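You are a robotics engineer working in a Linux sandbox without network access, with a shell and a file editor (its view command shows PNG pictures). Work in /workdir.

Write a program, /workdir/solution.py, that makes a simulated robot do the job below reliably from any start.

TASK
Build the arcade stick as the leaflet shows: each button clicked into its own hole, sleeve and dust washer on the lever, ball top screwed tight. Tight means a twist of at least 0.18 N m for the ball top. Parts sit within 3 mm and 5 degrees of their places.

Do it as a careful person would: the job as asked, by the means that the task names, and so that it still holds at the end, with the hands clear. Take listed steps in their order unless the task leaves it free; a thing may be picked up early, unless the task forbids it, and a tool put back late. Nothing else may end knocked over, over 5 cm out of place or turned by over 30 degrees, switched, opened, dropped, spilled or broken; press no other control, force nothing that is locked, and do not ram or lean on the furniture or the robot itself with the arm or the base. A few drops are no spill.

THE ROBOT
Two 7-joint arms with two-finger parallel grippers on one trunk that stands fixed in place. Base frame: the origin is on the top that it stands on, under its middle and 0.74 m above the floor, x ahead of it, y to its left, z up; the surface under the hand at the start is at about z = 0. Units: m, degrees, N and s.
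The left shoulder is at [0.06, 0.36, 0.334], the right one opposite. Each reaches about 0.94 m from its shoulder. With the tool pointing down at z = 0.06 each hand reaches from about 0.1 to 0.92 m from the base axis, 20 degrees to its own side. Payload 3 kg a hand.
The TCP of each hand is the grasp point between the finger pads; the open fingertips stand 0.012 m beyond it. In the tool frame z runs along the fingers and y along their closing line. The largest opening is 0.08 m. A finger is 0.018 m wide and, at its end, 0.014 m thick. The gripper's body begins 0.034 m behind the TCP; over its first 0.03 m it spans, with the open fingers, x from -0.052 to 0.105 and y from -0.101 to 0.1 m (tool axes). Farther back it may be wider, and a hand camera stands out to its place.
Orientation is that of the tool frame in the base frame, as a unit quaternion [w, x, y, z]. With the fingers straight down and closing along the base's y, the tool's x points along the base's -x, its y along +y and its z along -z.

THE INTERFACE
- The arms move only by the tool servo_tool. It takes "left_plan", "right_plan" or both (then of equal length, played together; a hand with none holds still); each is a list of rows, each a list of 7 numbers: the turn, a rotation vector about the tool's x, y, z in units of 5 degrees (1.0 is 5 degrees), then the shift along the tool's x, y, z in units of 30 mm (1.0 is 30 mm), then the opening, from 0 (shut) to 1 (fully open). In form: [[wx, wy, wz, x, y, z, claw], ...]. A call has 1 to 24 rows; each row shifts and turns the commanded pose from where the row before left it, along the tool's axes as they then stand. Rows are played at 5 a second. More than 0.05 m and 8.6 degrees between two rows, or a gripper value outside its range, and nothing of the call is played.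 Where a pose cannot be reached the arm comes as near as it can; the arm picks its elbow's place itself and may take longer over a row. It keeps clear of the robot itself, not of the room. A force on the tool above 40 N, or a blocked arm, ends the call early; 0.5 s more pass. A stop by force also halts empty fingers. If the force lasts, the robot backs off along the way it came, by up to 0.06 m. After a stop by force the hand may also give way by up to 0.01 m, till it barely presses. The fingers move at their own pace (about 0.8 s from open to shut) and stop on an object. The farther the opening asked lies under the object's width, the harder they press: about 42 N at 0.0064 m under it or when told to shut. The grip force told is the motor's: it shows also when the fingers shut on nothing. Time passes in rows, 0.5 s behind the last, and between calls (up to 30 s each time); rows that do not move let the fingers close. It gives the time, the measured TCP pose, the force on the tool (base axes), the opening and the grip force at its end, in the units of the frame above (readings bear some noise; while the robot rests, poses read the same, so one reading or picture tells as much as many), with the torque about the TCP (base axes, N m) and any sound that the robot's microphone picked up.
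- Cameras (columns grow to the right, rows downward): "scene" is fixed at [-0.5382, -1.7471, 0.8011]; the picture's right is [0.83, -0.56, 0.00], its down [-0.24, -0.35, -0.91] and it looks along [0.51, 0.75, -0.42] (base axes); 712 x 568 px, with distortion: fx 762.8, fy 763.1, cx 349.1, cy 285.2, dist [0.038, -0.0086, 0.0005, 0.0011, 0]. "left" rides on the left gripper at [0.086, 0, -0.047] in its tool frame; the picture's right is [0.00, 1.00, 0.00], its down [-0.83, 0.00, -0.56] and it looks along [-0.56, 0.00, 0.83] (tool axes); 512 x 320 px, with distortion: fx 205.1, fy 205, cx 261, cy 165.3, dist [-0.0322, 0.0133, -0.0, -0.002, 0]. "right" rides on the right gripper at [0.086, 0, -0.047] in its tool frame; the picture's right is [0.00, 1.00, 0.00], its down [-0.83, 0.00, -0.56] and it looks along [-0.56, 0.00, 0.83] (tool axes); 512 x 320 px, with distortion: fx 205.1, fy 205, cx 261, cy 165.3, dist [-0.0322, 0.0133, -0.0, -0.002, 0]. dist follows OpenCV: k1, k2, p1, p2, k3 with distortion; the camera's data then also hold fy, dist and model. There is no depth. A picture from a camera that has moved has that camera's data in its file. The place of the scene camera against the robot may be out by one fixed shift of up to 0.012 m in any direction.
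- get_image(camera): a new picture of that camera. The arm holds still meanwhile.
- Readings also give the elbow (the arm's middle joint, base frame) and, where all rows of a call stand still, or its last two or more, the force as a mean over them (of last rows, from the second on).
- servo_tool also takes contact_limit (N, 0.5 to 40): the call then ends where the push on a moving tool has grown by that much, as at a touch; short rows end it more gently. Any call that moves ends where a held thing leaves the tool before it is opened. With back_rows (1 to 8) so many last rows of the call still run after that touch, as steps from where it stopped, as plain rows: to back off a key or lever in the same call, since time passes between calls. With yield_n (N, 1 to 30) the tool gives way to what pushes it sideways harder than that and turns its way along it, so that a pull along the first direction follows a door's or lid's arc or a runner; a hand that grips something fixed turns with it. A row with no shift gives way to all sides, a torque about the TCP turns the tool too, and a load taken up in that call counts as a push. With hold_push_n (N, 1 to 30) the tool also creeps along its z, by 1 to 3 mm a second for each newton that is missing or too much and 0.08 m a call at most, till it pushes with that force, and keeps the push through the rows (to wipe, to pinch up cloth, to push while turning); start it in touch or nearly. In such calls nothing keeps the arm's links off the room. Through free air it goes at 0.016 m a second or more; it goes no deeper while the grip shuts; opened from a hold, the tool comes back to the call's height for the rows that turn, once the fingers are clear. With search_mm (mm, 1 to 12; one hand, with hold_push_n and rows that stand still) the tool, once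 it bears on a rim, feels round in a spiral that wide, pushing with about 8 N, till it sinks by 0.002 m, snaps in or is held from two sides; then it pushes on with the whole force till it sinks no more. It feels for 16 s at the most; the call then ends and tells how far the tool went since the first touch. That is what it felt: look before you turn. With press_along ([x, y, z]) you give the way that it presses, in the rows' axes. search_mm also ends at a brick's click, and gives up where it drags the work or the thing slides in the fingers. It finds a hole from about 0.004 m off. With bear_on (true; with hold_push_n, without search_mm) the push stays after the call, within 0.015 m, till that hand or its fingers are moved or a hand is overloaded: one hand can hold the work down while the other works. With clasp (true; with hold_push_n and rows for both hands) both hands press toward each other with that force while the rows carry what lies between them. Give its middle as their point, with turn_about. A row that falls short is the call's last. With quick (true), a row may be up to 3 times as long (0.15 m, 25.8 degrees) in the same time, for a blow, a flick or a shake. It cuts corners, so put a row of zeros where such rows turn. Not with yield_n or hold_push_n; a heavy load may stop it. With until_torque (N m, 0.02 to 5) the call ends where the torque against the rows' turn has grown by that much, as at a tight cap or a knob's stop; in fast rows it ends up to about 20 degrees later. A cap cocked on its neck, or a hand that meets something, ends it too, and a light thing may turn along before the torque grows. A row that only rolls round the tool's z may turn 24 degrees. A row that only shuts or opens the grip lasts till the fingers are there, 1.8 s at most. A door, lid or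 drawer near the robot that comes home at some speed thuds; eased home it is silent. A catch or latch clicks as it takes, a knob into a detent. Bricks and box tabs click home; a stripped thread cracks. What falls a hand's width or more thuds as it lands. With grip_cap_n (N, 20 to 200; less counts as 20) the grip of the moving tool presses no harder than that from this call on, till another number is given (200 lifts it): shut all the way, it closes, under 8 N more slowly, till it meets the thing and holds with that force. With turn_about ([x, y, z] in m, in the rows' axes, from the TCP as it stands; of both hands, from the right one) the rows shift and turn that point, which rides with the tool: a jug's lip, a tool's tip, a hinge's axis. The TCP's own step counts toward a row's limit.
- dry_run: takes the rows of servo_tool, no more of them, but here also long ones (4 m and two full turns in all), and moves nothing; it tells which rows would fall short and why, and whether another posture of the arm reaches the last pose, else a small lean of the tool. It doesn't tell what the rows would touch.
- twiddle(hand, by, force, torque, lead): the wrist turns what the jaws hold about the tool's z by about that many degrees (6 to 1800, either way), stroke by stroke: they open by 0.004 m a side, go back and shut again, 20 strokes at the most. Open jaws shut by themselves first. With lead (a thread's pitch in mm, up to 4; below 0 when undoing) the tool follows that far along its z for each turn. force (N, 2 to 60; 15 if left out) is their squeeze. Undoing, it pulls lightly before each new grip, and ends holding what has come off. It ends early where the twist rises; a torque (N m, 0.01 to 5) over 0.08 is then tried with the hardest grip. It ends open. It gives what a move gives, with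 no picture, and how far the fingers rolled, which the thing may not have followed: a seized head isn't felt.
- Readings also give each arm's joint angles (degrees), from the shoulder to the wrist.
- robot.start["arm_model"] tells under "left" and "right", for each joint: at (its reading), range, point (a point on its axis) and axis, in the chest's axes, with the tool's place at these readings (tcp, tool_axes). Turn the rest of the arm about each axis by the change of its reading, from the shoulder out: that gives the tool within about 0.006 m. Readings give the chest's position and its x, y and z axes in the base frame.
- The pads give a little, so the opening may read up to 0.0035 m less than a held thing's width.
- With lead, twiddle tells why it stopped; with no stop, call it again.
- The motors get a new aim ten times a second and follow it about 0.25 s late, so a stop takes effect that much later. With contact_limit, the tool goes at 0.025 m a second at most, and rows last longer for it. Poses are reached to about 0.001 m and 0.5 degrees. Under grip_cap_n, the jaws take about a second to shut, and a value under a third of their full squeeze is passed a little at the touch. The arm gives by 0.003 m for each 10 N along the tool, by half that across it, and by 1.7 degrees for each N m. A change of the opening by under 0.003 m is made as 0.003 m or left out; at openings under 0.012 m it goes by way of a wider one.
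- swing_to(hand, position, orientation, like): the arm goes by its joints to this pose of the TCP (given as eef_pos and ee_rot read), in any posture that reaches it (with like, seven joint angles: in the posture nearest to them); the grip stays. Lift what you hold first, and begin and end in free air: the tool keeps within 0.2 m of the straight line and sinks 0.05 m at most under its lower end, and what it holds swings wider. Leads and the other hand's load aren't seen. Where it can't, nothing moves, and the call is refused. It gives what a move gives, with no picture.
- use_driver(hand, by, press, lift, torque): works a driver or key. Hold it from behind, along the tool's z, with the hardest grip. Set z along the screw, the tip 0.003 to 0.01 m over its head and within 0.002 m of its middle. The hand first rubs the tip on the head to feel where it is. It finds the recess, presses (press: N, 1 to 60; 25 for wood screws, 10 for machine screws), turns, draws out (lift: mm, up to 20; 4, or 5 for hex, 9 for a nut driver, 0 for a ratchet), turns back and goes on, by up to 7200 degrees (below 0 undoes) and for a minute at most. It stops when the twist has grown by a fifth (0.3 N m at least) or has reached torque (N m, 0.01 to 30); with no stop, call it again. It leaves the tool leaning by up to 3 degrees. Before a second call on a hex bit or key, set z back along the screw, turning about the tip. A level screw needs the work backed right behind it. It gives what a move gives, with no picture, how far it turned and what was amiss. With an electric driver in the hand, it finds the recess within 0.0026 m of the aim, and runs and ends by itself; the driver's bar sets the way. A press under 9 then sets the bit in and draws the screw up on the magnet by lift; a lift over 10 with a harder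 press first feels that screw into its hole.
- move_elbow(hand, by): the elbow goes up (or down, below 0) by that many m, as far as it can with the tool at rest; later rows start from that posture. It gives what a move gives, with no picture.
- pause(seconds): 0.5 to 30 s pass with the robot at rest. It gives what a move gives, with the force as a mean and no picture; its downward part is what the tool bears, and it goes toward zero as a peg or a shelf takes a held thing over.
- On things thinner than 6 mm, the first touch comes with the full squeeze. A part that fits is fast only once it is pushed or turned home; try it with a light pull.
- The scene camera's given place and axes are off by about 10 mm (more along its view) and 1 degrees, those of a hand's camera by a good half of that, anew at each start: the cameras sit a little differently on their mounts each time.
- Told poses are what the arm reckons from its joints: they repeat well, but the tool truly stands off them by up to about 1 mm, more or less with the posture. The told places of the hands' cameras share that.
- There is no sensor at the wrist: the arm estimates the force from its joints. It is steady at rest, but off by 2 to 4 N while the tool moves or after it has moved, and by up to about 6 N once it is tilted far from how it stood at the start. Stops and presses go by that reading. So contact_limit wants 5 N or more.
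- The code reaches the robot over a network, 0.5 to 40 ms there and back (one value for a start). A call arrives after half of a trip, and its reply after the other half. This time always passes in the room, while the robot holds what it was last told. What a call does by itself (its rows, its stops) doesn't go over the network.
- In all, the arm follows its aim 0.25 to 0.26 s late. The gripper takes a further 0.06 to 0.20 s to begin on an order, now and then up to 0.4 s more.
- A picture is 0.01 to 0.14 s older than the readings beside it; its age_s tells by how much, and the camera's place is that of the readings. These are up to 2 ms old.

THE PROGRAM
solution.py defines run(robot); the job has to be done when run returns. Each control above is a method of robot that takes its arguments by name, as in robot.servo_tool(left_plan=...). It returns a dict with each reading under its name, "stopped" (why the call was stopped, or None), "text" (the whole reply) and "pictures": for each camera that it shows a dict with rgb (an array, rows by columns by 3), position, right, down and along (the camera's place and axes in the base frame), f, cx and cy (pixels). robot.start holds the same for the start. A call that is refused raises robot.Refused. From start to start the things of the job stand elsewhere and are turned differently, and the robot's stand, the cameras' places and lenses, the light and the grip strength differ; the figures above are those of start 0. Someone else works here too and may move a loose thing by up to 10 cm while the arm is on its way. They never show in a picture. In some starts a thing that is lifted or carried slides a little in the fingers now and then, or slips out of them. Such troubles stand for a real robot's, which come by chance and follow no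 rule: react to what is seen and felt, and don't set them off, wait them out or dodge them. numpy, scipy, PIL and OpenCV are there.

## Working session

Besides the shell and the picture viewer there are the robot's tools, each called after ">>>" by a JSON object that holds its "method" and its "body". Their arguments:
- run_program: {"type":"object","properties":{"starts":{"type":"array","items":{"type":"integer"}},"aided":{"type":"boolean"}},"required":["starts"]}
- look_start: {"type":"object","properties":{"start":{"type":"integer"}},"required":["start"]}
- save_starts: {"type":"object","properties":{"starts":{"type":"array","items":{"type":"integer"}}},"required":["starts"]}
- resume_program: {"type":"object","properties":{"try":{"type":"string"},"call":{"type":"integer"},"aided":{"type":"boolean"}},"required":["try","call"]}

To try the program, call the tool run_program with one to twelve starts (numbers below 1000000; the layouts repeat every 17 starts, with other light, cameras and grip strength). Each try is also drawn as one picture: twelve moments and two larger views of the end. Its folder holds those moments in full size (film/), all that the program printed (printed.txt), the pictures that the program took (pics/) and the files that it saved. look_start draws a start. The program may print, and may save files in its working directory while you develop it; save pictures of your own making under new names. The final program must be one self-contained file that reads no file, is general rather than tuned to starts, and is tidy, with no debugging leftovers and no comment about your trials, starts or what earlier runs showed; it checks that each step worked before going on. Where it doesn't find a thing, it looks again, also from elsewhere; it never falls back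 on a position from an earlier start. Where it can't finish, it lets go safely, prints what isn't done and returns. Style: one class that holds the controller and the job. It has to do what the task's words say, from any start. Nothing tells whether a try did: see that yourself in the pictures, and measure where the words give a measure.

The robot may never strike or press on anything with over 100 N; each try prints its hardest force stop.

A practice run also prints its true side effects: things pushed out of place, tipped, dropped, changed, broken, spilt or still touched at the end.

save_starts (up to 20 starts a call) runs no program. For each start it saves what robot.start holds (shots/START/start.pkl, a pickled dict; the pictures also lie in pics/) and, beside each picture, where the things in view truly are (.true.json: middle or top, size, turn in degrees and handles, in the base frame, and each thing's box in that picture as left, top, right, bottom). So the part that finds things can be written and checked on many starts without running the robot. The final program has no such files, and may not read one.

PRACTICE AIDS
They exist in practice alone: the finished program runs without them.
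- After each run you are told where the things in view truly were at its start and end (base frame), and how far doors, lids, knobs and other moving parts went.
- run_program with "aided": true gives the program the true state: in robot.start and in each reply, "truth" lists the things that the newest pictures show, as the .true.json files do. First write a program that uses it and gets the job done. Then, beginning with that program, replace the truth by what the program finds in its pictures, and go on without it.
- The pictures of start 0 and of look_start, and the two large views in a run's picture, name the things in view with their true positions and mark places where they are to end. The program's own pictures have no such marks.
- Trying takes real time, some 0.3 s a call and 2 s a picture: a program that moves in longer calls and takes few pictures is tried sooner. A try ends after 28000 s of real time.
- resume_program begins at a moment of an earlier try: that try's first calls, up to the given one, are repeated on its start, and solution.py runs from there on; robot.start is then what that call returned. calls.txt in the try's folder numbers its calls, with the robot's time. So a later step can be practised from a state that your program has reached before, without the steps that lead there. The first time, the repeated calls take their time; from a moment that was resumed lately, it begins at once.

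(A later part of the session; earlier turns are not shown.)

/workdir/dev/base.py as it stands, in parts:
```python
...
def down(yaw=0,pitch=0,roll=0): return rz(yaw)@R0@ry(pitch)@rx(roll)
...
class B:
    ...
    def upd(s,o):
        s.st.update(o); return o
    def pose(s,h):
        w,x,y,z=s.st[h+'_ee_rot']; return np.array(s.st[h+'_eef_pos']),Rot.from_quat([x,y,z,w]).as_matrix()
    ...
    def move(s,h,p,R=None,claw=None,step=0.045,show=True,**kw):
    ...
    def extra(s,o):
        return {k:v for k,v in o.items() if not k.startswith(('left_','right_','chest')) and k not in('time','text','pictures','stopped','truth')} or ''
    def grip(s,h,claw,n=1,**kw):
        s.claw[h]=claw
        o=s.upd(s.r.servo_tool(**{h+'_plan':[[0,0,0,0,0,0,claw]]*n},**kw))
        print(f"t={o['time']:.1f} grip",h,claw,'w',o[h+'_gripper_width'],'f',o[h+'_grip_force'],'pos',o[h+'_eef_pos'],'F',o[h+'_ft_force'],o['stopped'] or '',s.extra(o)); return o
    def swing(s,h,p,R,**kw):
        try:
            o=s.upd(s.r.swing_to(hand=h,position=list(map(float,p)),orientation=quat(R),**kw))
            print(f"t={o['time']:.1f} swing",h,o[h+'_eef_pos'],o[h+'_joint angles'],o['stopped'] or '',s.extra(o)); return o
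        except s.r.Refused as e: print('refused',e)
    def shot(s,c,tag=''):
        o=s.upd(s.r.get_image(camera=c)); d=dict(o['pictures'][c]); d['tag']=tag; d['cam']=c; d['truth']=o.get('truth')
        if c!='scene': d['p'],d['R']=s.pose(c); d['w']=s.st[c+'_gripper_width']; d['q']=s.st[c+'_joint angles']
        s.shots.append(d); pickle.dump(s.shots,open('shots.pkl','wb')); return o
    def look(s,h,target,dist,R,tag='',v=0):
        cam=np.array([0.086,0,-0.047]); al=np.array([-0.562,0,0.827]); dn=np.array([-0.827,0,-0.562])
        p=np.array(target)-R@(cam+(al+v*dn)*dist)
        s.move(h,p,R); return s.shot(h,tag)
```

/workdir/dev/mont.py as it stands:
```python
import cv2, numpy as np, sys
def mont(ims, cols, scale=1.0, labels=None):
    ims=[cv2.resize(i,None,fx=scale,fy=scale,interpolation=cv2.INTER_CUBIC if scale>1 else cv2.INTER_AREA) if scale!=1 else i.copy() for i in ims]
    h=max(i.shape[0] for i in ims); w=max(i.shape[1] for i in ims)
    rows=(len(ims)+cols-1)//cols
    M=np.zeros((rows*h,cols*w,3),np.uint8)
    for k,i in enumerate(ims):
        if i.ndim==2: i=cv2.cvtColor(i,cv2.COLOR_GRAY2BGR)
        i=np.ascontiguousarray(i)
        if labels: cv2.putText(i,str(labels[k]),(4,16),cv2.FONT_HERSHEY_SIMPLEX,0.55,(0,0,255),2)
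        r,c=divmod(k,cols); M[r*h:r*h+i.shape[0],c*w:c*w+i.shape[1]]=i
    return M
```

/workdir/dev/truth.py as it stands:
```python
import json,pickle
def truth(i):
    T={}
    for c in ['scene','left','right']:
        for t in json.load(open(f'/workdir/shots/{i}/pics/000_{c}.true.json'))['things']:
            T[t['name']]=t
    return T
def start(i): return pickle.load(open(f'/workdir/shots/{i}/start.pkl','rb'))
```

```bash
cd /workdir; ls runs/004_start2 runs/004_start2/pics | head -30; cut -c1-330 runs/004_start2/printed.txt | head -70; head -5 runs/004_start2/calls.txt | cut -c1-200
cat > dev/show.py <<'E'
import sys,pickle; sys.path.insert(0,'/workdir/dev')
from mont import *
S=pickle.load(open(sys.argv[1]+'/shots.pkl','rb'))
idx=eval(sys.argv[2]) if len(sys.argv)>2 and sys.argv[2]!='-' else range(len(S))
cols=int(sys.argv[3]) if len(sys.argv)>3 else 3; sc=float(sys.argv[4]) if len(sys.argv)>4 else 1
idx=[i for i in idx if S[i]['cam']!='scene']
cv2.imwrite('/workdir/view/a.png',mont([S[i]['rgb'][:,:,::-1] for i in idx],cols,sc,[f"{i} {S[i]['cam'][0]} {S[i]['tag']}" for i in idx]))
E
python3 dev/show.py runs/004_start2 - 3 1.25
```

```text
runs/004_start2:
calls.txt
film
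film.png
pics
printed.txt
shots.pkl
solution.py

runs/004_start2/pics:
000_left.json
000_left.png
000_right.json
000_right.png
000_scene.json
000_scene.png
006_right.json
006_right.png
008_right.json
008_right.png
010_right.json
010_right.png
012_right.json
012_right.png
015_right.json
015_right.png
017_right.json
017_right.png
020_right.json
020_right.png
t=1.6 left -> [0.35 0.1  0.36] err mm [-0.5  0.7 -0.2] deg [-0.23 -0.23  0.11] F [1.0, -1.1, 1.3] w 0.08  {"left joints allow a turn about the tool's z of": [310.0, -120.0]}
time: 1.6
left_eef_pos: [0.3495, 0.1007, 0.3598]
left_ee_rot: [0.002, -0.001, 1.0, -0.002]
left_ft_force: [1.0, -1.1, 1.3]
left_ft_torque: [0.3, 0.02, 0.15]
left_gripper_width: 0.08
left_grip_force: 0.0
left_joint angles: [36.9, -29.7, 4.5, 143.9, 2.4, 65.4, 39.8]
left_elbow: [-0.0121, 0.406, 0.649]
right_eef_pos: [0.4048, -0.501, 0.3269]
right_ee_rot: [0.0, 0.0, 1.0, 0.0]
right_ft_force: [-0.5, -0.4, -0.2]
right_ft_torque: [-0.08, -0.09, 0.06]
right_gripper_width: 0.08
right_grip_force: 0.0
right_joint angles: [-22.4, -30.8, 0.1, 149.8, 0.1, 61.1, -22.3]
right_elbow: [-0.024, -0.3251, 0.6481]
left joints allow a turn about the tool's z of: [310.0, -120.0]
chest position: [-0.0, 0.0001, 0.334]
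chest axes: [[1.0, 0.0001, 0.0], [-0.0001, 1.0, 0.0], [0.0, 0.0, 1.0]]
['stopped', 'text', 'time', 'left_eef_pos', 'left_ee_rot', 'left_ft_force', 'left_ft_torque', 'left_gripper_width', 'left_grip_force', 'left_joint angles', 'left_elbow', 'right_eef_pos', 'right_ee_rot', 'right_ft_force', 'right_ft_torque', 'right_gripper_width', 'right_grip_force', 'right_joint angles', 'right_elbow', "left join
t=3.3 left -> [0.35 0.36 0.36] err mm [ 0.9 -0.2  1.4] deg [-0.23  0.11 -0.11] F [0.2, 0.1, 0.8] w 0.08  {"left joints allow a turn about the tool's z of": [270.0, -180.0]}
t=5.0 right -> [ 0.3  -0.3   0.36] err mm [-0.6 -0.4 -0.5] deg [-0.34 -0.11  0.  ] F [1.4, -0.5, -2.0] w 0.08  {"right joints allow a turn about the tool's z of": [140.0, -280.0]}
t=6.5 right -> [ 0.3733 -0.2     0.4129] err mm [ 0.3 -0.1  1.3] deg [ 0.11 -0.03 -0.03] F [0.7, -2.2, -0.6] w 0.08  {"right joints allow a turn about the tool's z of": [180.0, -230.0]}
taken
['stopped', 'text', 'taken', 'truth', 'pictures']
t=8.0 right -> [ 0.3827 -0.147   0.2156] err mm [-0.2  1.3 -0.3] deg [0.28 0.38 0.16] F [0.9, -1.4, -0.9] w 0.08  {"right joints allow a turn about the tool's z of": [100.0, -220.0]}
t=9.4 right -> [ 0.3236 -0.147   0.1684] err mm [ 0.6 -0.4 -0.1] deg [ 0.11 -0.34 -0.34] F [1.6, 1.2, -0.3] w 0.08  {"right joints allow a turn about the tool's z of": [120.0, -250.0]}
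t=10.5 right -> [ 0.3729 -0.2     0.1105] err mm [-1.1  0.5 -0.3] deg [0.   0.11 0.46] F [0.2, 1.0, -0.7] w 0.08  {"right joints allow a turn about the tool's z of": [140.0, -230.0]}
t=12.7 right -> [ 0.3368 -0.1699  0.1684] err mm [ 0.8 -0.3  0.8] deg [-0.16  0.04 -0.16] F [0.9, -0.6, -1.0] w 0.08  {"right joints allow a turn about the tool's z of": [190.0, -230.0]}
t=16.2 right -> [ 0.3368 -0.1241  0.1684] err mm [-0.1  0.6 -0.3] deg [-0.26  0.02 -0.41] F [0.3, -0.4, -0.4] w 0.08  {"right joints allow a turn about the tool's z of": [60.0, -310.0]}
t=18.4 right -> [ 0.3686 -0.07    0.1222] err mm [0.  0.4 0.8] deg [ 0.23 -0.11  0.23] F [0.4, 0.6, -0.1] w 0.08  {"right joints allow a turn about the tool's z of": [70.0, -300.0]}
t=19.7 right -> [ 0.3447 -0.07    0.1252] err mm [-0.  -0.5  0.2] deg [ 0.05  0.04 -0.22] F [0.4, 2.5, -1.1] w 0.08  {"right joints allow a turn about the tool's z of": [0.0, -320.0]}
t=21.3 right -> [ 0.3 -0.2  0.2] err mm [ 0.4  0.8 -0.3] deg [0.34 0.   0.46] F [1.1, 1.5, -1.6] w 0.08  {"right joints allow a turn about the tool's z of": [130.0, -290.0]}
t=24.0 right -> [ 0.3462 -0.341   0.0818] err mm [-9.5 26.4 24.4] deg [-0.32  2.32 -0.26] F [0.3, 1.3, -0.9] w 0.08  {'right hand out of reach, approached as far as the arm can': "row 5 (row 5: the arm would meet the robot's body; short by 0.038 m and 2.0 degrees)", "right joints allow a turn about the tool's z of": [160.0, -10.
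t=24.8 right -> [ 0.3  -0.45  0.3 ] err mm [  36.4  131.9 -188.6] deg [-0.34 -7.68 -0.23] F [0.8, 2.0, -1.8] w 0.08  {'right hand out of reach, approached as far as the arm can': 'row 1 (row 1: joint 4 at its end (1 is at the shoulder); short by 0.033 m and 1.0 degrees)', "right joints allow a turn about the tool's z of": [160.0
t=26.7 left -> [0.31   0.086  0.2355] err mm [-1.   0.3 -0.4] deg [ 0.52  0.02 -0.26] F [1.5, -1.2, 1.2] w 0.08  {"left joints allow a turn about the tool's z of": [240.0, -90.0]}
t=28.0 left -> [0.2827 0.1    0.097 ] err mm [-0.1 -1.2 -0.4] deg [-0.34  0.    0.11] F [0.6, 2.2, 1.5] w 0.08  {"left joints allow a turn about the tool's z of": [250.0, -70.0]}
t=30.4 left -> [0.2751 0.1101 0.0962] err mm [ 0.2 -0.   0.5] deg [-0.27  0.08 -0.15] F [-0.5, -0.6, 0.2] w 0.08  {"left joints allow a turn about the tool's z of": [220.0, -160.0]}
t=33.1 left -> [0.35 0.3  0.3 ] err mm [-0.8  0.2 -0.1] deg [0.11 0.11 0.  ] F [-1.6, -1.5, -0.1] w 0.08  {"left joints allow a turn about the tool's z of": [270.0, -110.0]}
[0.17, -0.431, 0.03] 0 {'stopped': None, 'text': 'right hand would fall short: row 1, 2 (row 1: joint 4 at its end (1 is at the shoulder); short by 0.201 m and 7.0 degrees; no clear posture reaches the last pose from here; it does with the tool turned by [21.0, 21.0, 0.0] degrees about the base axes)', 'right hand would fall sho
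[0.17, -0.431, 0.03] -30 {'stopped': None, 'text': 'right hand would fall short: row 1, 2 (row 1: joint 4 at its end (1 is at the shoulder); short by 0.201 m and 31.0 degrees; no clear posture reaches the last pose from here)', 'right hand would fall short': 'row 1, 2 (row 1: joint 4 at its end (1 is at the shoulder); short by 0
[0.17, -0.431, 0.03] 60 {'stopped': None, 'text': 'right hand would fall short: row 1, 2 (row 1: joint 4 at its end (1 is at the shoulder); short by 0.201 m and 60.0 degrees; no clear posture reaches the last pose from here)', 'right hand would fall short': 'row 1, 2 (row 1: joint 4 at its end (1 is at the shoulder); short by 0.
[0.17, -0.431, 0.03] 150 {'stopped': None, 'text': 'right hand would fall short: row 1, 2 (row 1: joint 4 at its end (1 is at the shoulder); short by 0.201 m and 149.0 degrees; no clear posture reaches the last pose from here; it does with the tool turned by [-8.0, 29.0, 0.0] degrees about the base axes)', 'right hand would fall
[0.197, -0.401, 0.03] 0 {'stopped': None, 'text': 'right hand would fall short: row 1, 2 (row 1: joint 4 at its end (1 is at the shoulder); short by 0.163 m and 8.0 degrees; no clear posture reaches the last pose from here)', 'right hand would fall short': 'row 1, 2 (row 1: joint 4 at its end (1 is at the shoulder); short by 0.1
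[0.083, -0.042, 0.03] 90 {'stopped': None, 'text': 'right hand would fall short: row 1, 2 (row 1: joint 4 at its end (1 is at the shoulder); short by 0.373 m and 90.0 degrees; no clear posture reaches the last pose from here)', 'right hand would fall short': 'row 1, 2 (row 1: joint 4 at its end (1 is at the shoulder); short by 0
[0.083, -0.042, 0.03] 0 {'stopped': None, 'text': 'right hand would fall short: row 1, 2 (row 1: joint 4 at its end (1 is at the shoulder); short by 0.373 m and 8.0 degrees; no clear posture reaches the last pose from here; it does with the tool turned by [0.0, 15.0, 0.0] degrees about the base axes)', 'right hand would fall sho
real 32.46419095993042
1 1.6 s servo_tool
2 3.3 s servo_tool
3 5.0 s servo_tool
4 6.5 s servo_tool
5 6.5 s get_image
```

View /workdir/view/a.png

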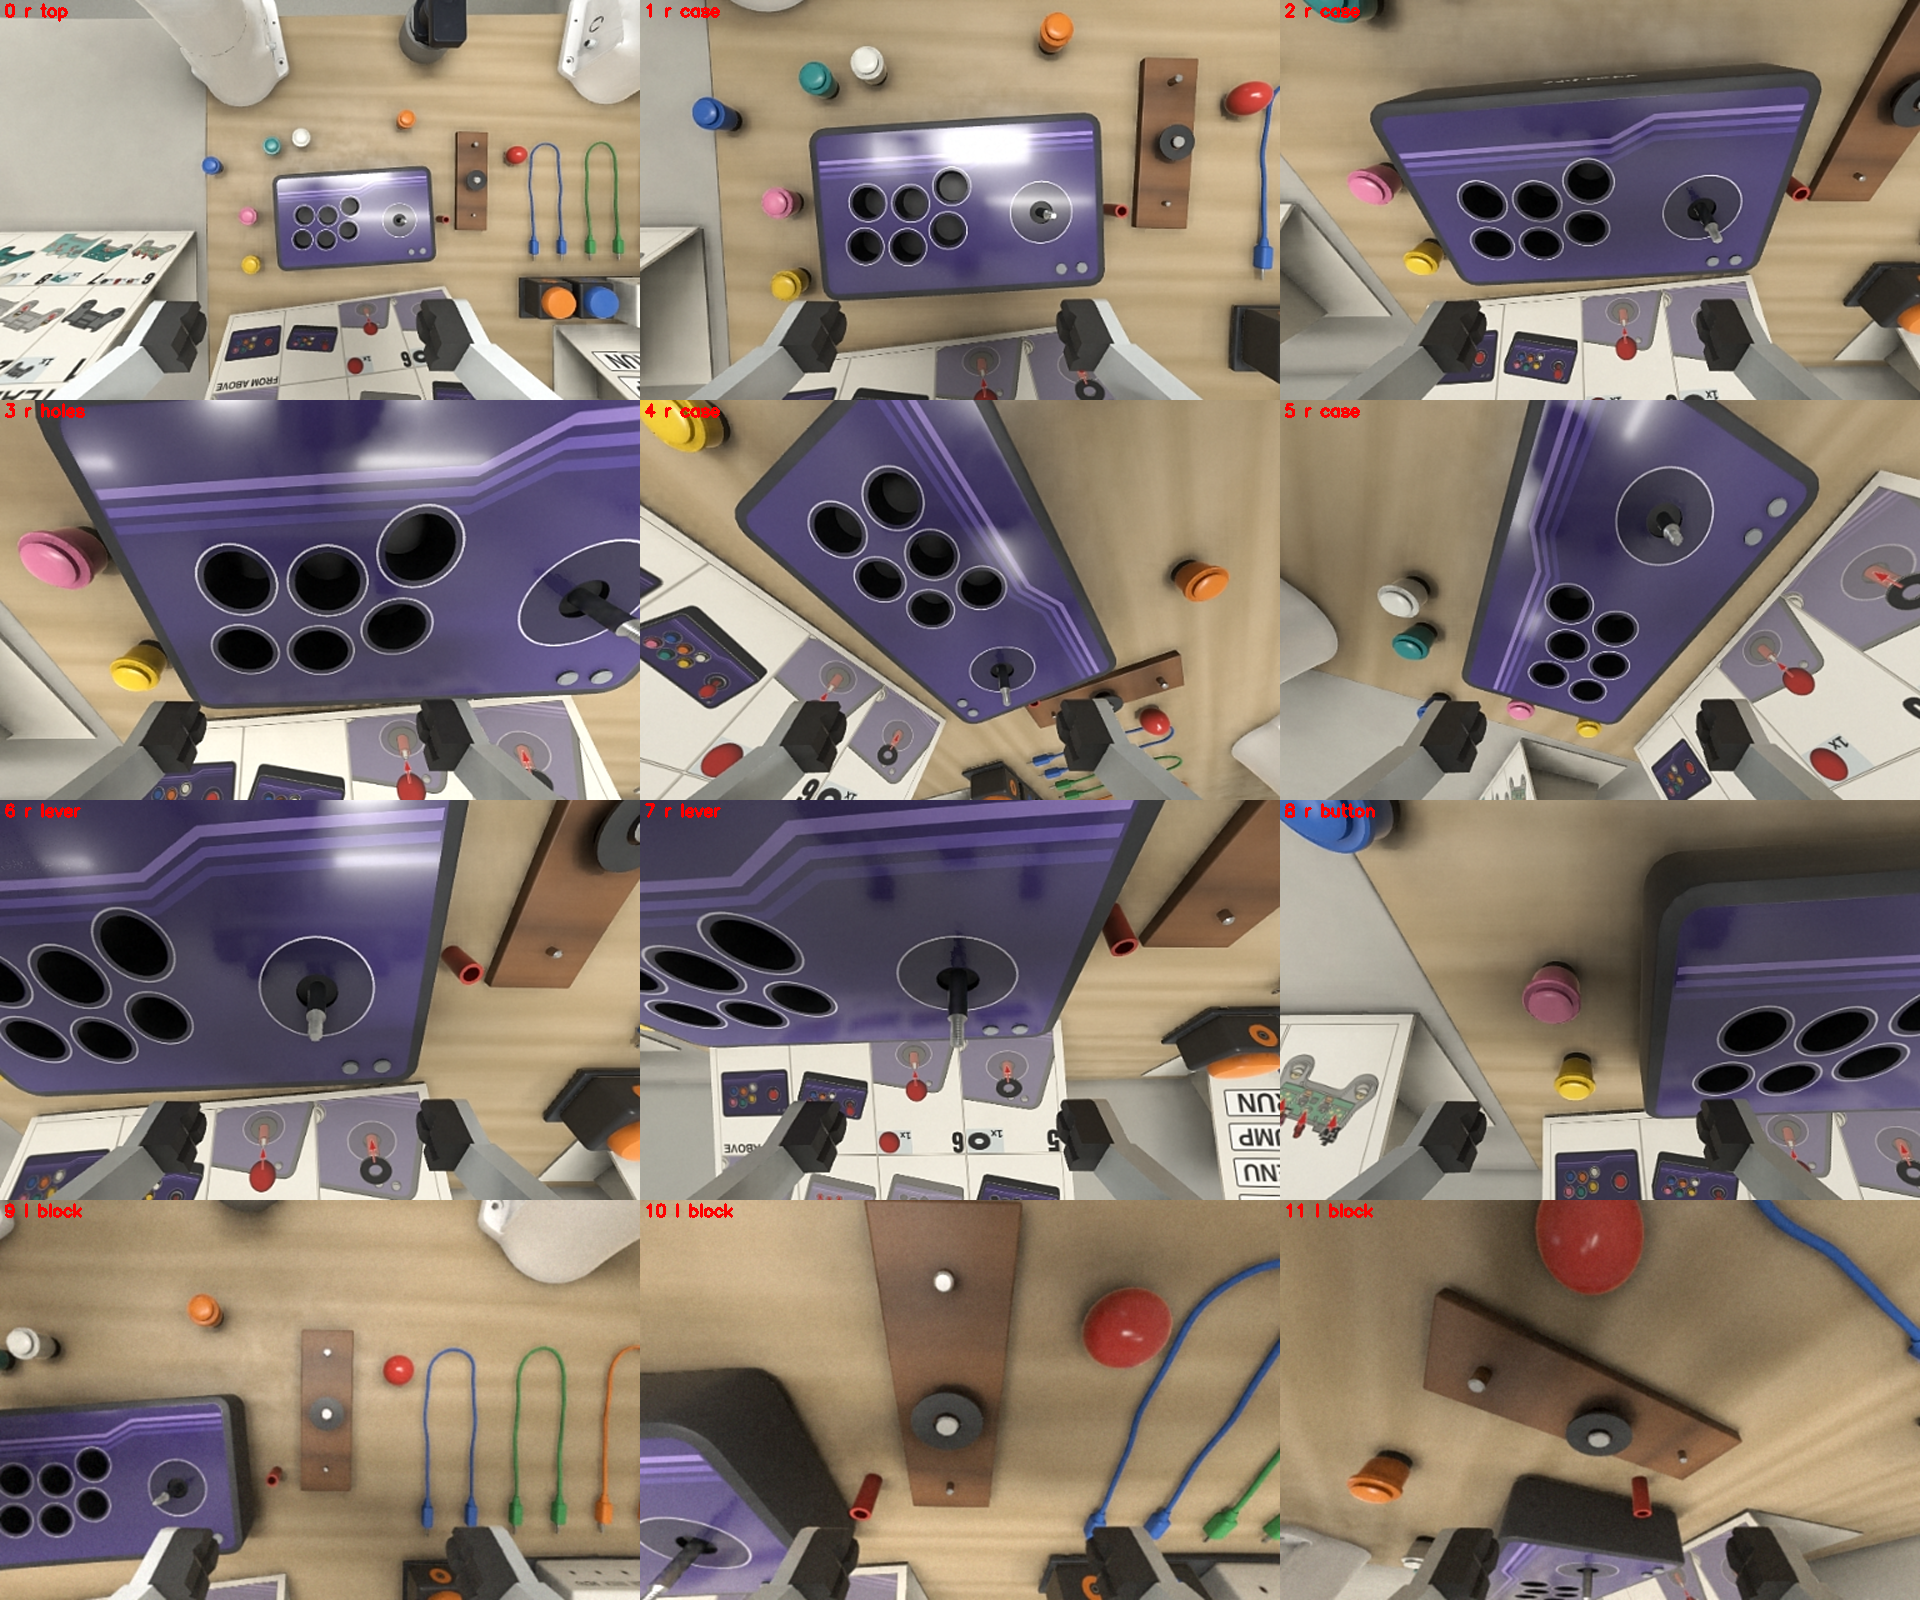

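```bash
cd /workdir
cat > dev/kin.py <<'E'
import numpy as np
DH=[(0,0.334,0),(0,0,-90),(0,0.316,90),(0.0825,0,90),(-0.0825,0.384,-90),(0,0,90),(0.088,0,90)]
SIGN={'right':np.array([1,1,1,-1,1,-1,1.]),'left':np.array([-1,1,-1,-1,-1,-1,-1.])}
OFF=np.array([0,0,0,0,0,180,180.])
BASE={'right':np.array([0.06,-0.36,0]),'left':np.array([0.06,0.36,0])}
RANGE=np.array([[-164.0, 164.0], [-99.0, 99.0], [-164.0, 164.0], [6.0, 174.0], [-164.0, 164.0], [-33.0, 179.0], [-209.0, 119.0]])
REACH=0.207
def dh(i,t):
    a,d,al=DH[i]; ca,sa=round(np.cos(np.radians(al))),round(np.sin(np.radians(al))); c,s=np.cos(t),np.sin(t)
    T=np.zeros(np.shape(t)+(4,4))
    T[...,0,0]=c;T[...,0,1]=-s;T[...,0,3]=a
    T[...,1,0]=s*ca;T[...,1,1]=c*ca;T[...,1,2]=-sa;T[...,1,3]=-d*sa
    T[...,2,0]=s*sa;T[...,2,1]=c*sa;T[...,2,2]=ca;T[...,2,3]=d*ca;T[...,3,3]=1
    return T
def fk(h,q):
    t=np.radians(np.asarray(q,float)*SIGN[h]+OFF); T=np.eye(4); T[:3,3]=BASE[h]; out=[]
    for i in range(7):
        T=T@dh(i,t[...,i]); out.append(T)
    E=np.eye(4);E[2,3]=REACH; out.append(T@E)
    return np.stack(out,-3)
def ik(h,p,R,step=4):
    """all postures for one pose"""
    t7=np.radians(np.arange(RANGE[6,0],RANGE[6,1],step)*SIGN[h][6]+OFF[6])
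    T=np.eye(4);T[:3,:3]=R;T[:3,3]=p-R[:,2]*REACH
    T6=T@np.linalg.inv(dh(6,t7))
    v=BASE[h]+[0,0,DH[0][1]]-T6[:,:3,3]
    d=np.linalg.norm(v,axis=1); L1=np.hypot(.316,.0825);L2=np.hypot(.384,.0825)
    with np.errstate(invalid='ignore'):
        t4=np.arccos((L1*L1+L2*L2-d*d)/(2*L1*L2))-np.pi-np.arctan(.0825/.316)-np.arctan(.0825/.384)
        s=np.einsum('nji,nj->ni',T6[:,:3,:3],v)
        # shoulder in frame 4, from the wrist
        sx=-.0825*np.cos(t4)-.316*np.sin(t4)+.0825; sy=.0825*np.sin(t4)-.316*np.cos(t4)-.384
        out=[]
        a5=np.arcsin(s[:,2]/sx)
        for t5 in (a5,np.pi-a5):
            t6=np.arctan2(sy,sx*np.cos(t5))-np.arctan2(s[:,1],s[:,0])
            R3=T6[:,:3,:3]@np.swapaxes((dh(3,t4)@dh(4,t5)@dh(5,t6))[:,:3,:3],1,2)
            for k in (1,-1):
                t2=k*np.arccos(np.clip(R3[:,2,2],-1,1)); t1=np.arctan2(k*R3[:,1,2],k*R3[:,0,2]); t3=np.arctan2(k*R3[:,2,1],-k*R3[:,2,0])
                out.append(np.stack([t1,t2,t3,t4,t5,t6,t7],1))
        q=(np.degrees(np.concatenate(out))-OFF)*SIGN[h]
        q=(q-RANGE[:,0])%360+RANGE[:,0]
        return q[(q<=RANGE[:,1]).all(1)]
E
python3 -c "
import sys; sys.path.insert(0,'dev')
from kin import *; import pickle
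from scipy.spatial.transform import Rotation as Rot
np.set_printoptions(suppress=True,precision=2,linewidth=200)
S=pickle.load(open('runs/004_start2/shots.pkl','rb'))
for s in S[:12]:
    T=fk(s['cam'],s['q'])[-1]; Q=ik(s['cam'],s['p'],s['R'],1)
    k=np.abs(Q-s['q']).max(1).argmin()
    Rc=np.array([s['right'],s['down'],s['along']]).T
    print((T[:3,3]-s['p'])*1e3,Rot.from_matrix(T[:3,:3]@s['R'].T).as_rotvec(degrees=True),np.array(s['q']),np.abs(Q[k]-s['q']).max().round(1),len(Q),np.abs(fk(s['cam'],Q)[:,-1,:3,3]-s['p']).max().round(6), Rc.T@(s['p']-s['position'])*1e3, Rot.from_matrix(s['R'].T@Rc).as_euler('ZXY',degrees=True),s['age_s'])
for tgt in [[0.17,-0.431,0.025],[0.105,-0.563,0.025],[0.152,-0.512,0.025]]:
    Q=ik('right',np.array(tgt),np.diag([-1.,1,-1]),8); print(tgt); print(Q)
"

```

```text
[-0.05  0.29 -0.01] [-0.01 -0.04 -0.05] [ -9.6 -18.1  25.9 122.   15.8 107.6  13.2] 0.5 320 0.0 [ 0.5  44.2  87.21] [ 90.09 -34.23   0.13] 0.027
[-0.17 -0.06 -0.4 ] [-0.06  0.04 -0.02] [ -5.5  -2.   32.8 137.3  15.2  72.6  18.6] 13.4 231 0.0 [ 0.38 44.34 87.48] [ 90.03 -34.22   0.07] 0.02
[-0.24 -0.04 -0.35] [-0.04  0.11  0.03] [  2.7 -22.8  42.5 165.7  27.4  34.4  20.1] 0.2 179 0.0 [ 0.23 44.15 87.34] [ 90.12 -34.21   0.12] 0.024
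[-0.15 -0.23 -0.04] [ 0.01  0.01 -0.01] [-12.8  -4.9  42.7 164.9  10.4  19.1  19.5] 1.9 252 0.0 [ 0.5  44.41 87.39] [ 90.24 -34.26   0.18] 0.042
[0.32 0.32 0.17] [ 0.08  0.02 -0.06] [  8.5 -20.9  30.4 166.4  19.1  33.4 -38.7] 0.7 182 0.0 [ 0.24 44.47 87.43] [ 90.13 -34.37   0.12] 0.034
[ 0.25  0.19 -0.12] [ 0.02  0.1  -0.01] [-13.7 -23.8  60.8 160.2  35.1  37.6  76.1] 0.2 122 0.0 [ 0.09 44.45 86.75] [ 89.97 -34.1   -0.06] 0.022
[0.31 0.3  0.16] [-0.   -0.02 -0.01] [-25.1   8.7  65.1 151.6 -18.3  25.6  56.1] 0.1 197 0.0 [ 0.5  44.45 87.1 ] [ 90.12 -34.18   0.1 ] 0.025
[ 0.25  0.32 -0.  ] [ 0.12  0.   -0.09] [-10.1   0.9  52.3 156.2 -76.8  17.6 115.7] 22.0 488 0.0 [ 0.34 44.4  87.28] [ 90.2  -34.22   0.09] 0.018
[-0.03 -0.05  0.32] [0.02 0.01 0.04] [-47.5 -60.6  91.2 173.4  93.2  54.7 -42.8] 5.8 214 0.0 [ 0.32 44.2  87.28] [ 90.12 -34.25   0.17] 0.039
[-0.27  0.34 -0.03] [ 0.02  0.1  -0.08] [ 43.2  -8.6  -4.  142.3  18.4  71.7  29.4] 4.1 227 0.0 [-0.56 44.44 88.34] [ 90.13 -34.16   0.14] 0.017
[0.1  0.04 0.11] [ 0.08  0.01 -0.06] [ 43.2  -1.6   6.6 166.3   1.4  15.1  48.5] 5.8 309 0.0 [-0.27 44.11 88.41] [ 90.25 -34.22   0.24] 0.021
[-0.12 -0.01  0.14] [ 0.   -0.03  0.05] [ 68.7  -1.7  -9.6 171.4  41.    0.1 -42. ] 2.0 419 0.0 [ 0.28 44.18 88.45] [ 90.07 -34.14   0.11] 0.046
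[0.17, -0.431, 0.025]
[[ -16.65   14.03   -4.65  169.9   163.8     4.04 -185.  ]
 [ -11.05   13.93   -6.89  170.53  159.2     4.66 -177.  ]
 [  -4.67   13.84   -9.86  171.32  154.64    5.49 -169.  ]
 [   2.7    13.84  -13.76  172.25  150.16    6.57 -161.  ]
 [  11.27   13.99  -18.76  173.31  145.77    7.95 -153.  ]
 [ -77.32   14.     18.98  173.35 -145.6     8.01   87.  ]
 [ -68.7    13.84   13.94  172.29 -149.98    6.61   95.  ]
 [ -61.28   13.84   10.    171.35 -154.46    5.53  103.  ]
 [ -54.87   13.92    7.    170.56 -159.02    4.69  111.  ]
 [ 102.68  -14.   -161.02  173.35 -145.6     8.01   87.  ]]
[0.105, -0.563, 0.025]
[[ -70.92   17.38    6.87  159.86  144.59   -3.54 -209.  ]
 [ -68.3    16.89    6.33  161.11  138.73   -2.78 -201.  ]
 [ -64.49   16.34    4.57  162.51  132.88   -1.75 -193.  ]
 [ -58.78   15.76    0.91  164.06  127.1    -0.31 -185.  ]
 [ -49.92   15.29   -5.82  165.72  121.45    1.8  -177.  ]
 [ -36.1    15.41  -17.25  167.48  116.15    5.04 -169.  ]
 [ -16.31   17.36  -34.01  169.31  111.58   10.34 -161.  ]
 [   5.77   23.61  -51.61  171.2   108.58   19.34 -153.  ]
 [  23.92   36.38  -62.6   173.1   108.32   33.69 -145.  ]
 [-158.12   22.49   49.65  170.96 -108.83   17.94   -1.  ]
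 [-135.95   16.94   31.71  169.08 -112.09    9.51    7.  ]
 [-116.84   15.33   15.51  167.25 -116.78    4.54   15.  ]
 [-103.74   15.33    4.75  165.5  -122.15    1.48   23.  ]
 [ -95.36   15.83   -1.51  163.86 -127.82   -0.52   31.  ]
 [ -89.95   16.41   -4.88  162.33 -133.61   -1.9    39.  ]
 [ -86.32   16.96   -6.45  160.94 -139.46   -2.89   47.  ]
 [ -83.81   17.43   -6.88  159.71 -145.32   -3.62   55.  ]
 [ -82.01   17.82   -6.55  158.65 -151.18   -4.15   63.  ]
 [ -80.68   18.13   -5.71  157.77 -157.03   -4.55   71.  ]
 [ -79.65   18.36   -4.51  157.07 -162.88   -4.83   79.  ]
 [ 143.9   -15.41  162.75  167.48  116.15    5.04 -169.  ]
 [ 163.69  -17.36  145.99  169.31  111.58   10.34 -161.  ]
 [-156.08  -36.38  117.4   173.1   108.32   33.69 -145.  ]
 [   3.05  -34.43 -118.29  172.86 -108.17   31.6    -9.  ]
 [  21.88  -22.49 -130.35  170.96 -108.83   17.94   -1.  ]
 [  44.05  -16.94 -148.29  169.08 -112.09    9.51    7.  ]]
[0.152, -0.512, 0.025]
[[ -50.65   16.26    1.5   162.61  159.79   -1.21 -209.  ]
 [ -47.67   15.98    1.09  163.39  154.37   -0.7  -201.  ]
 [ -44.01   15.66   -0.01  164.35  148.98    0.   -193.  ]
 [ -39.36   15.3    -2.11  165.46  143.6     0.94 -185.  ]
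 [ -33.26   14.97   -5.63  166.73  138.28    2.18 -177.  ]
 [ -25.12   14.77  -11.11  168.13  133.06    3.86 -169.  ]
 [ -14.3    14.94  -19.14  169.65  128.01    6.16 -161.  ]
 [  -0.5    15.92  -29.83  171.28  123.27    9.39 -153.  ]
 [  15.39   18.5   -42.04  173.    119.11   14.07 -145.  ]
 [-141.83   20.94   48.44  173.96 -117.22   17.5    23.  ]
 [-125.67   17.07   36.46  172.21 -120.9    11.73   31.  ]
 [-110.52   15.33   24.68  170.53 -125.37    7.78   39.  ]
 [ -98.05   14.79   15.15  168.95 -130.27    5.02   47.  ]
 [ -88.52   14.83    8.34  167.48 -135.41    3.03   55.  ]
 [ -81.39   15.11    3.82  166.14 -140.69    1.57   63.  ]
 [ -76.01   15.47    1.01  164.94 -146.04    0.48   71.  ]
 [ -71.85   15.81   -0.59  163.89 -151.42   -0.34   79.  ]
 [ -68.54   16.12   -1.35  163.01 -156.83   -0.95   87.  ]
 [ -65.8    16.36   -1.51  162.31 -162.25   -1.4    95.  ]
 [  38.17  -20.94 -131.56  173.96 -117.22   17.5    23.  ]
 [  54.33  -17.07 -143.54  172.21 -120.9    11.73   31.  ]
 [  69.48  -15.33 -155.32  170.53 -125.37    7.78   39.  ]]
```

```bash
cd /workdir && sed -i "s/not k.startswith(('left_','right_','chest'))/not k.startswith(('left_','right_','chest','left joints','right joints'))/" dev/base.py && cat > dev/e2.py <<'E'
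def best(h,p,R,ref):
    Q=ik(h,np.array(p,float),R,1); return Q[np.linalg.norm(Q-ref,axis=1).argmin()]
def run(robot):
    np.set_printoptions(suppress=True,linewidth=200)
    b=B(robot); t0=time.time()
    b.move('left',[0.4,0.1,0.36],down(0)); b.move('left',[0.4,0.36,0.36],down(0))
    b.move('right',[0.35,-0.15,0.3],down(0))
    def rel(d,n=1,w=(0,0,0),pad=0):
        p0,Ra=b.pose('right'); o=b.upd(robot.servo_tool(right_plan=[[*(np.array(w)/5/n),*(np.array(d)/30/n),1]]*n+[[0,0,0,0,0,0,1]]*pad)); p1,Rb=b.pose('right')
        print('rel',d,w,n,pad,'t',o['time'],'got',(Ra.T@(p1-p0)*1e3).round(1),Rot.from_matrix(Ra.T@Rb).as_rotvec(degrees=True).round(2),'abs',(p1*1e3).round(1),o['right_ft_force'])
    for k in range(3): rel([0,0,0])
    for k in range(4): rel([0.3,0,0])
    for k in range(3): rel([0,1,0])
    for k in range(3): rel([0,-1,0])
    for k in range(2): rel([0,0,0],1,(0.3,0,0))
    for k in range(3): rel([0,0,30]); rel([0,0,-30])
    for k in range(2): rel([30,0,0],3,pad=3); rel([-30,0,0],3,pad=3)
    o=b.upd(robot.pause(seconds=2)); print(o['right_eef_pos'],o['right_ft_force'])
    # look at the other hand
    b.move('right',[0.33,-0.1,0.25],down(0))
    Rl=down(-90,-50)
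    b.look('left',[0.33,-0.1,0.29],0.4,Rl,'hand')
    b.move('right',[0.33,-0.1,0.25],down(90))
    b.shot('left','hand')
    b.look('left',[0.33,-0.1,0.27],0.2,Rl,'hand')
    b.grip('right',0.3); b.shot('left','hand'); b.shot('right','w')
    b.grip('right',0); b.shot('left','hand'); b.shot('right','w')
    b.look('left',[0.33,-0.1,0.27],0.27,Rl,'hand')
    b.move('right',[0.33,-0.1,0.25],down(0)); b.shot('left','hand')
    b.grip('right',1)
    b.move('left',[0.4,0.36,0.36],down(0))
    for p,R,ref in [([0.35,-0.15,0.3],down(0),[0,0,40,140,0,60,40]),([0.35,-0.15,0.3],down(0),[80,0,-40,140,0,60,40]),([0.3,-0.55,0.3],down(0),[-40,0,0,140,0,60,-40]),
                    ([0.152,-0.512,0.08],down(0),[-65,16,0,162,-160,0,95]),([0.17,-0.431,0.06],down(0),[-54.87,13.92,7,170.56,-159.02,4.69,111]),([0.3,-0.55,0.3],down(0),[-40,0,0,140,0,60,-40])]:
        try: q=best('right',p,R,ref)
        except ValueError: print('no ik',p); continue
        print('want',q.round(1)); t=time.time()
        b.swing('right',p,R,like=list(map(float,q))); print('real',time.time()-t)
    print('real',time.time()-t0)
E
cat dev/base.py dev/kin.py dev/e2.py > solution.py
```

```text
(no output)
```

>>> {"method": "run_program", "body": {"starts": [2], "aided": true}}

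```text
start 2: the program ran to its end; ended at 56 s after 54 calls; force stops 0; side effects: none; picture: runs/005_start2/film.png
truly, at the start (base frame, m): arcade stick case middle [0.35, -0.147, 0.044], turned -87.0 degrees; shaft sleeve middle [0.354, 0.024, 0.015], turned -176.0 degrees; dust washer middle [0.281, 0.086, 0.023], turned 89.0 degrees; orange arcade button middle [0.167, -0.045, 0.017], turned -52.0 degrees; pink arcade button middle [0.344, -0.341, 0.017], turned -83.0 degrees; white arcade button middle [0.2, -0.241, 0.017], turned 173.0 degrees; teal arcade button middle [0.215, -0.295, 0.017], turned 77.0 degrees; blue arcade button middle [0.25, -0.409, 0.017], turned -58.0 degrees; yellow arcade button middle [0.435, -0.336, 0.017], turned 170.0 degrees; ball top middle [0.234, 0.168, 0.017], turned 137.0 degrees; arcade stick leaflet middle [0.606, -0.164, 0.133], turned -83.0 degrees; gamepad leaflet middle [0.469, -0.66, 0.133], turned -90.0 degrees; peg block middle [0.281, 0.086, 0.014], turned -91.0 degrees; blue plug middle [0.414, 0.209, 0.006], turned 90.0 degrees; blue plug middle [0.414, 0.264, 0.006], turned 90.0 degrees; blue lead middle [0.294, 0.236, 0.003]
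truly, at the end (base frame, m): arcade stick case middle [0.35, -0.147, 0.044], turned -87.0 degrees; shaft sleeve middle [0.354, 0.024, 0.015], turned -176.0 degrees; dust washer middle [0.281, 0.086, 0.023], turned 89.0 degrees; orange arcade button middle [0.167, -0.045, 0.017], turned -52.0 degrees; pink arcade button middle [0.344, -0.341, 0.017], turned -83.0 degrees; white arcade button middle [0.2, -0.241, 0.017], turned 173.0 degrees; teal arcade button middle [0.215, -0.295, 0.017], turned 77.0 degrees; blue arcade button middle [0.25, -0.409, 0.017], turned -58.0 degrees; yellow arcade button middle [0.435, -0.336, 0.017], turned 170.0 degrees; ball top middle [0.234, 0.168, 0.017], turned 137.0 degrees; gamepad leaflet middle [0.469, -0.66, 0.133], turned -90.0 degrees; green plug middle [0.414, 0.376, 0.006], turned 90.0 degrees; green plug middle [0.414, 0.321, 0.006], turned 90.0 degrees; switch board middle [0.51, 0.46, 0.031], turned -90.0 degrees; orange plug middle [0.414, 0.433, 0.006], turned 90.0 degrees; blue plug middle [0.414, 0.264, 0.006], turned 90.0 degrees
9.8  299.7] [0.5, 1.4, -0.9]
rel [30, 0, 0] (0, 0, 0) 3 3 t 22.1 got [29.4  0.3  0.2] [0. 0. 0.] abs [ 318.2 -149.5  299.4] [1.7, 0.7, -1.4]
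rel [-30, 0, 0] (0, 0, 0) 3 3 t 23.8 got [-30.4  -0.5  -0.3] [0. 0. 0.] abs [ 348.6 -150.   299.8] [-0.1, 0.9, 0.0]
rel [30, 0, 0] (0, 0, 0) 3 3 t 25.5 got [30.4 -0.4  0. ] [0. 0. 0.] abs [ 318.2 -150.4  299.7] [1.0, 1.4, -2.0]
rel [-30, 0, 0] (0, 0, 0) 3 3 t 27.2 got [-29.8   0.3   0.4] [0. 0. 0.] abs [ 348.  -150.1  299.4] [-0.3, 0.7, -1.0]
[0.348, -0.1501, 0.2994] [-0.3, 0.7, -1.0]
t=30.6 right -> [ 0.33 -0.1   0.25] err mm [0.3 0.  0.3] deg [-0.34  0.23 -0.11] F [1.0, 0.3, -0.9] w 0.08  
t=33.8 left -> [0.33   0.2066 0.3661] err mm [-0.7 -0.4 -0.3] deg [ 0.02 -0.18 -0.19] F [-0.7, -0.3, 0.4] w 0.08  
t=36.7 right -> [ 0.33 -0.1   0.25] err mm [ 0.  -0.2  0.1] deg [-0.16  0.    0.4 ] F [1.3, 1.3, -1.1] w 0.08  
t=38.2 left -> [0.33   0.0077 0.3259] err mm [-0.5 -0.5  0.3] deg [ 0.17 -0.03 -0.07] F [0.0, -1.7, -0.2] w 0.08  
t=39.4 grip right 0.3 w 0.024 f 0.0 pos [0.33, -0.1005, 0.2501] F [1.7, 1.1, -0.9]  
t=40.3 grip right 0 w 0.0 f 28.3 pos [0.33, -0.1005, 0.2501] F [1.7, 1.1, -0.9]  
t=41.2 left -> [0.33   0.0773 0.333 ] err mm [ 0.3 -0.1 -0.2] deg [-0.01 -0.15  0.07] F [0.1, -0.3, -1.5] w 0.08  
t=44.2 right -> [ 0.33 -0.1   0.25] err mm [ 0.5 -0.1  0.8] deg [ 0.23  0.   -0.23] F [1.8, 1.3, -0.2] w 0.0  
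t=45.5 grip right 1 w 0.08 f 0.1 pos [0.3305, -0.1, 0.2504] F [1.4, 1.7, -0.4]  
t=48.6 left -> [0.4  0.36 0.36] err mm [1.5 0.6 0. ] deg [-0.46 -0.11  0.  ] F [-0.5, 0.7, -0.4] w 0.08  
want [ 11.1 -34.8  24.1 154.3  15.8  59.1  23. ]
t=49.9 swing right [0.3499, -0.1501, 0.2997] [11.4, -34.8, 23.7, 154.5, 15.8, 58.8, 23.1]  
real 0.7649965286254883
want [ 64.6 -35.9 -27.8 154.2 -18.5  59.8  51. ]
t=52.1 swing right [0.3499, -0.1499, 0.2999] [64.4, -35.9, -27.7, 154.3, -18.2, 59.5, 50.9]  
real 2.1376969814300537
want [-39.3 -43.6   1.  162.4   0.8  61.2 -39. ]
t=55.7 swing right [0.2994, -0.5497, 0.2995] [-37.8, -43.6, -0.7, 162.4, -0.3, 61.3, -38.3]  
real 2.0765857696533203
want [ -17.     4.7  -48.9  164.8 -163.4  -12.6   98. ]
refused it found no way there; nothing moved
real 0.8378546237945557
want [ -24.1    3.9  -20.   172.3 -162.    -4.3  118. ]
refused it found no way there; nothing moved
real 0.13713908195495605
want [-39.3 -43.6   1.  162.4   0.8  61.2 -39. ]
t=56.4 swing right [0.2996, -0.5496, 0.2995] [-37.8, -43.6, -0.7, 162.4, -0.3, 61.3, -38.2]  
real 0.4516415596008301
real 48.37834930419922
```

```bash
cd /workdir && grep ^rel runs/005_start2/printed.txt | head -21; python3 dev/show.py runs/005_start2 - 3 1.25
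```

```text
rel [0, 0, 0] (0, 0, 0) 1 0 t 6.0 got [-0.5  0.3  0.2] [-0.23  0.   -0.11] abs [ 349.4 -149.8  299.7] [0.0, -0.1, -1.4]
rel [0, 0, 0] (0, 0, 0) 1 0 t 6.8 got [ 0.   0.2 -0.2] [0. 0. 0.] abs [ 349.4 -149.6  299.9] [0.1, 0.0, -1.4]
rel [0, 0, 0] (0, 0, 0) 1 0 t 7.5 got [0.  0.  0.1] [0. 0. 0.] abs [ 349.4 -149.6  299.8] [0.2, 0.0, -1.4]
rel [0.3, 0, 0] (0, 0, 0) 1 0 t 8.2 got [ 0.  -0.1  0. ] [0. 0. 0.] abs [ 349.4 -149.7  299.8] [0.1, 0.0, -1.3]
rel [0.3, 0, 0] (0, 0, 0) 1 0 t 8.9 got [0.  0.1 0. ] [0. 0. 0.] abs [ 349.4 -149.6  299.8] [0.0, -0.1, -1.3]
rel [0.3, 0, 0] (0, 0, 0) 1 0 t 9.6 got [ 0.8 -0.8  0. ] [0. 0. 0.] abs [ 348.6 -150.4  299.8] [0.0, 0.5, -1.3]
rel [0.3, 0, 0] (0, 0, 0) 1 0 t 10.3 got [0.  0.1 0. ] [0. 0. 0.] abs [ 348.6 -150.3  299.8] [0.0, 0.4, -1.3]
rel [0, 1, 0] (0, 0, 0) 1 0 t 11.1 got [0.4 1.  0.2] [0. 0. 0.] abs [ 348.2 -149.3  299.6] [0.0, 0.6, -1.6]
rel [0, 1, 0] (0, 0, 0) 1 0 t 11.8 got [-0.4  1.2  0. ] [0. 0. 0.] abs [ 348.6 -148.1  299.6] [0.0, 0.5, -1.6]
rel [0, 1, 0] (0, 0, 0) 1 0 t 12.5 got [ 0.7  0.9 -0.1] [0. 0. 0.] abs [ 347.9 -147.2  299.7] [-0.2, 0.3, -1.1]
rel [0, -1, 0] (0, 0, 0) 1 0 t 13.2 got [-0.8 -1.   0. ] [0. 0. 0.] abs [ 348.7 -148.2  299.7] [0.2, 0.4, -0.5]
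rel [0, -1, 0] (0, 0, 0) 1 0 t 13.9 got [0.1 0.  0.1] [0. 0. 0.] abs [ 348.6 -148.2  299.6] [0.3, 0.5, -0.5]
rel [0, -1, 0] (0, 0, 0) 1 0 t 14.6 got [ 0.5 -1.2  0. ] [0. 0. 0.] abs [ 348.1 -149.4  299.6] [-0.2, 1.8, -0.7]
rel [0, 0, 0] (0.3, 0, 0) 1 0 t 15.3 got [-0.1  0.   0. ] [0. 0. 0.] abs [ 348.2 -149.4  299.6] [-0.1, 1.9, -0.8]
rel [0, 0, 0] (0.3, 0, 0) 1 0 t 16.1 got [-0.2 -0.8  0.1] [ 0.46 -0.23  0.  ] abs [ 348.4 -150.2  299.5] [-0.1, 2.0, -1.2]
rel [0, 0, 30] (0, 0, 0) 1 0 t 16.8 got [ 0.3 -0.3 29.7] [-0.    0.11 -0.  ] abs [ 348.2 -150.7  269.8] [0.6, -0.4, -0.7]
rel [0, 0, -30] (0, 0, 0) 1 0 t 17.5 got [  0.1   0.6 -29.5] [0. 0. 0.] abs [ 348.  -149.9  299.3] [0.4, 1.2, -1.6]
rel [0, 0, 30] (0, 0, 0) 1 0 t 18.2 got [ 0.1 -0.1 29. ] [0. 0. 0.] abs [ 348.  -150.2  270.3] [0.8, 1.0, 0.8]
rel [0, 0, -30] (0, 0, 0) 1 0 t 18.9 got [  0.1  -0.4 -29.9] [0. 0. 0.] abs [ 347.8 -150.4  300.2] [0.8, 1.9, -1.4]
rel [0, 0, 30] (0, 0, 0) 1 0 t 19.6 got [-0.6  0.2 30.3] [ 0.    0.11 -0.  ] abs [ 348.5 -150.4  269.9] [-0.1, 0.8, -0.3]
rel [0, 0, -30] (0, 0, 0) 1 0 t 20.4 got [  0.9   0.4 -29.8] [-0.   -0.11  0.  ] abs [ 347.6 -149.8  299.7] [0.5, 1.4, -0.9]
```

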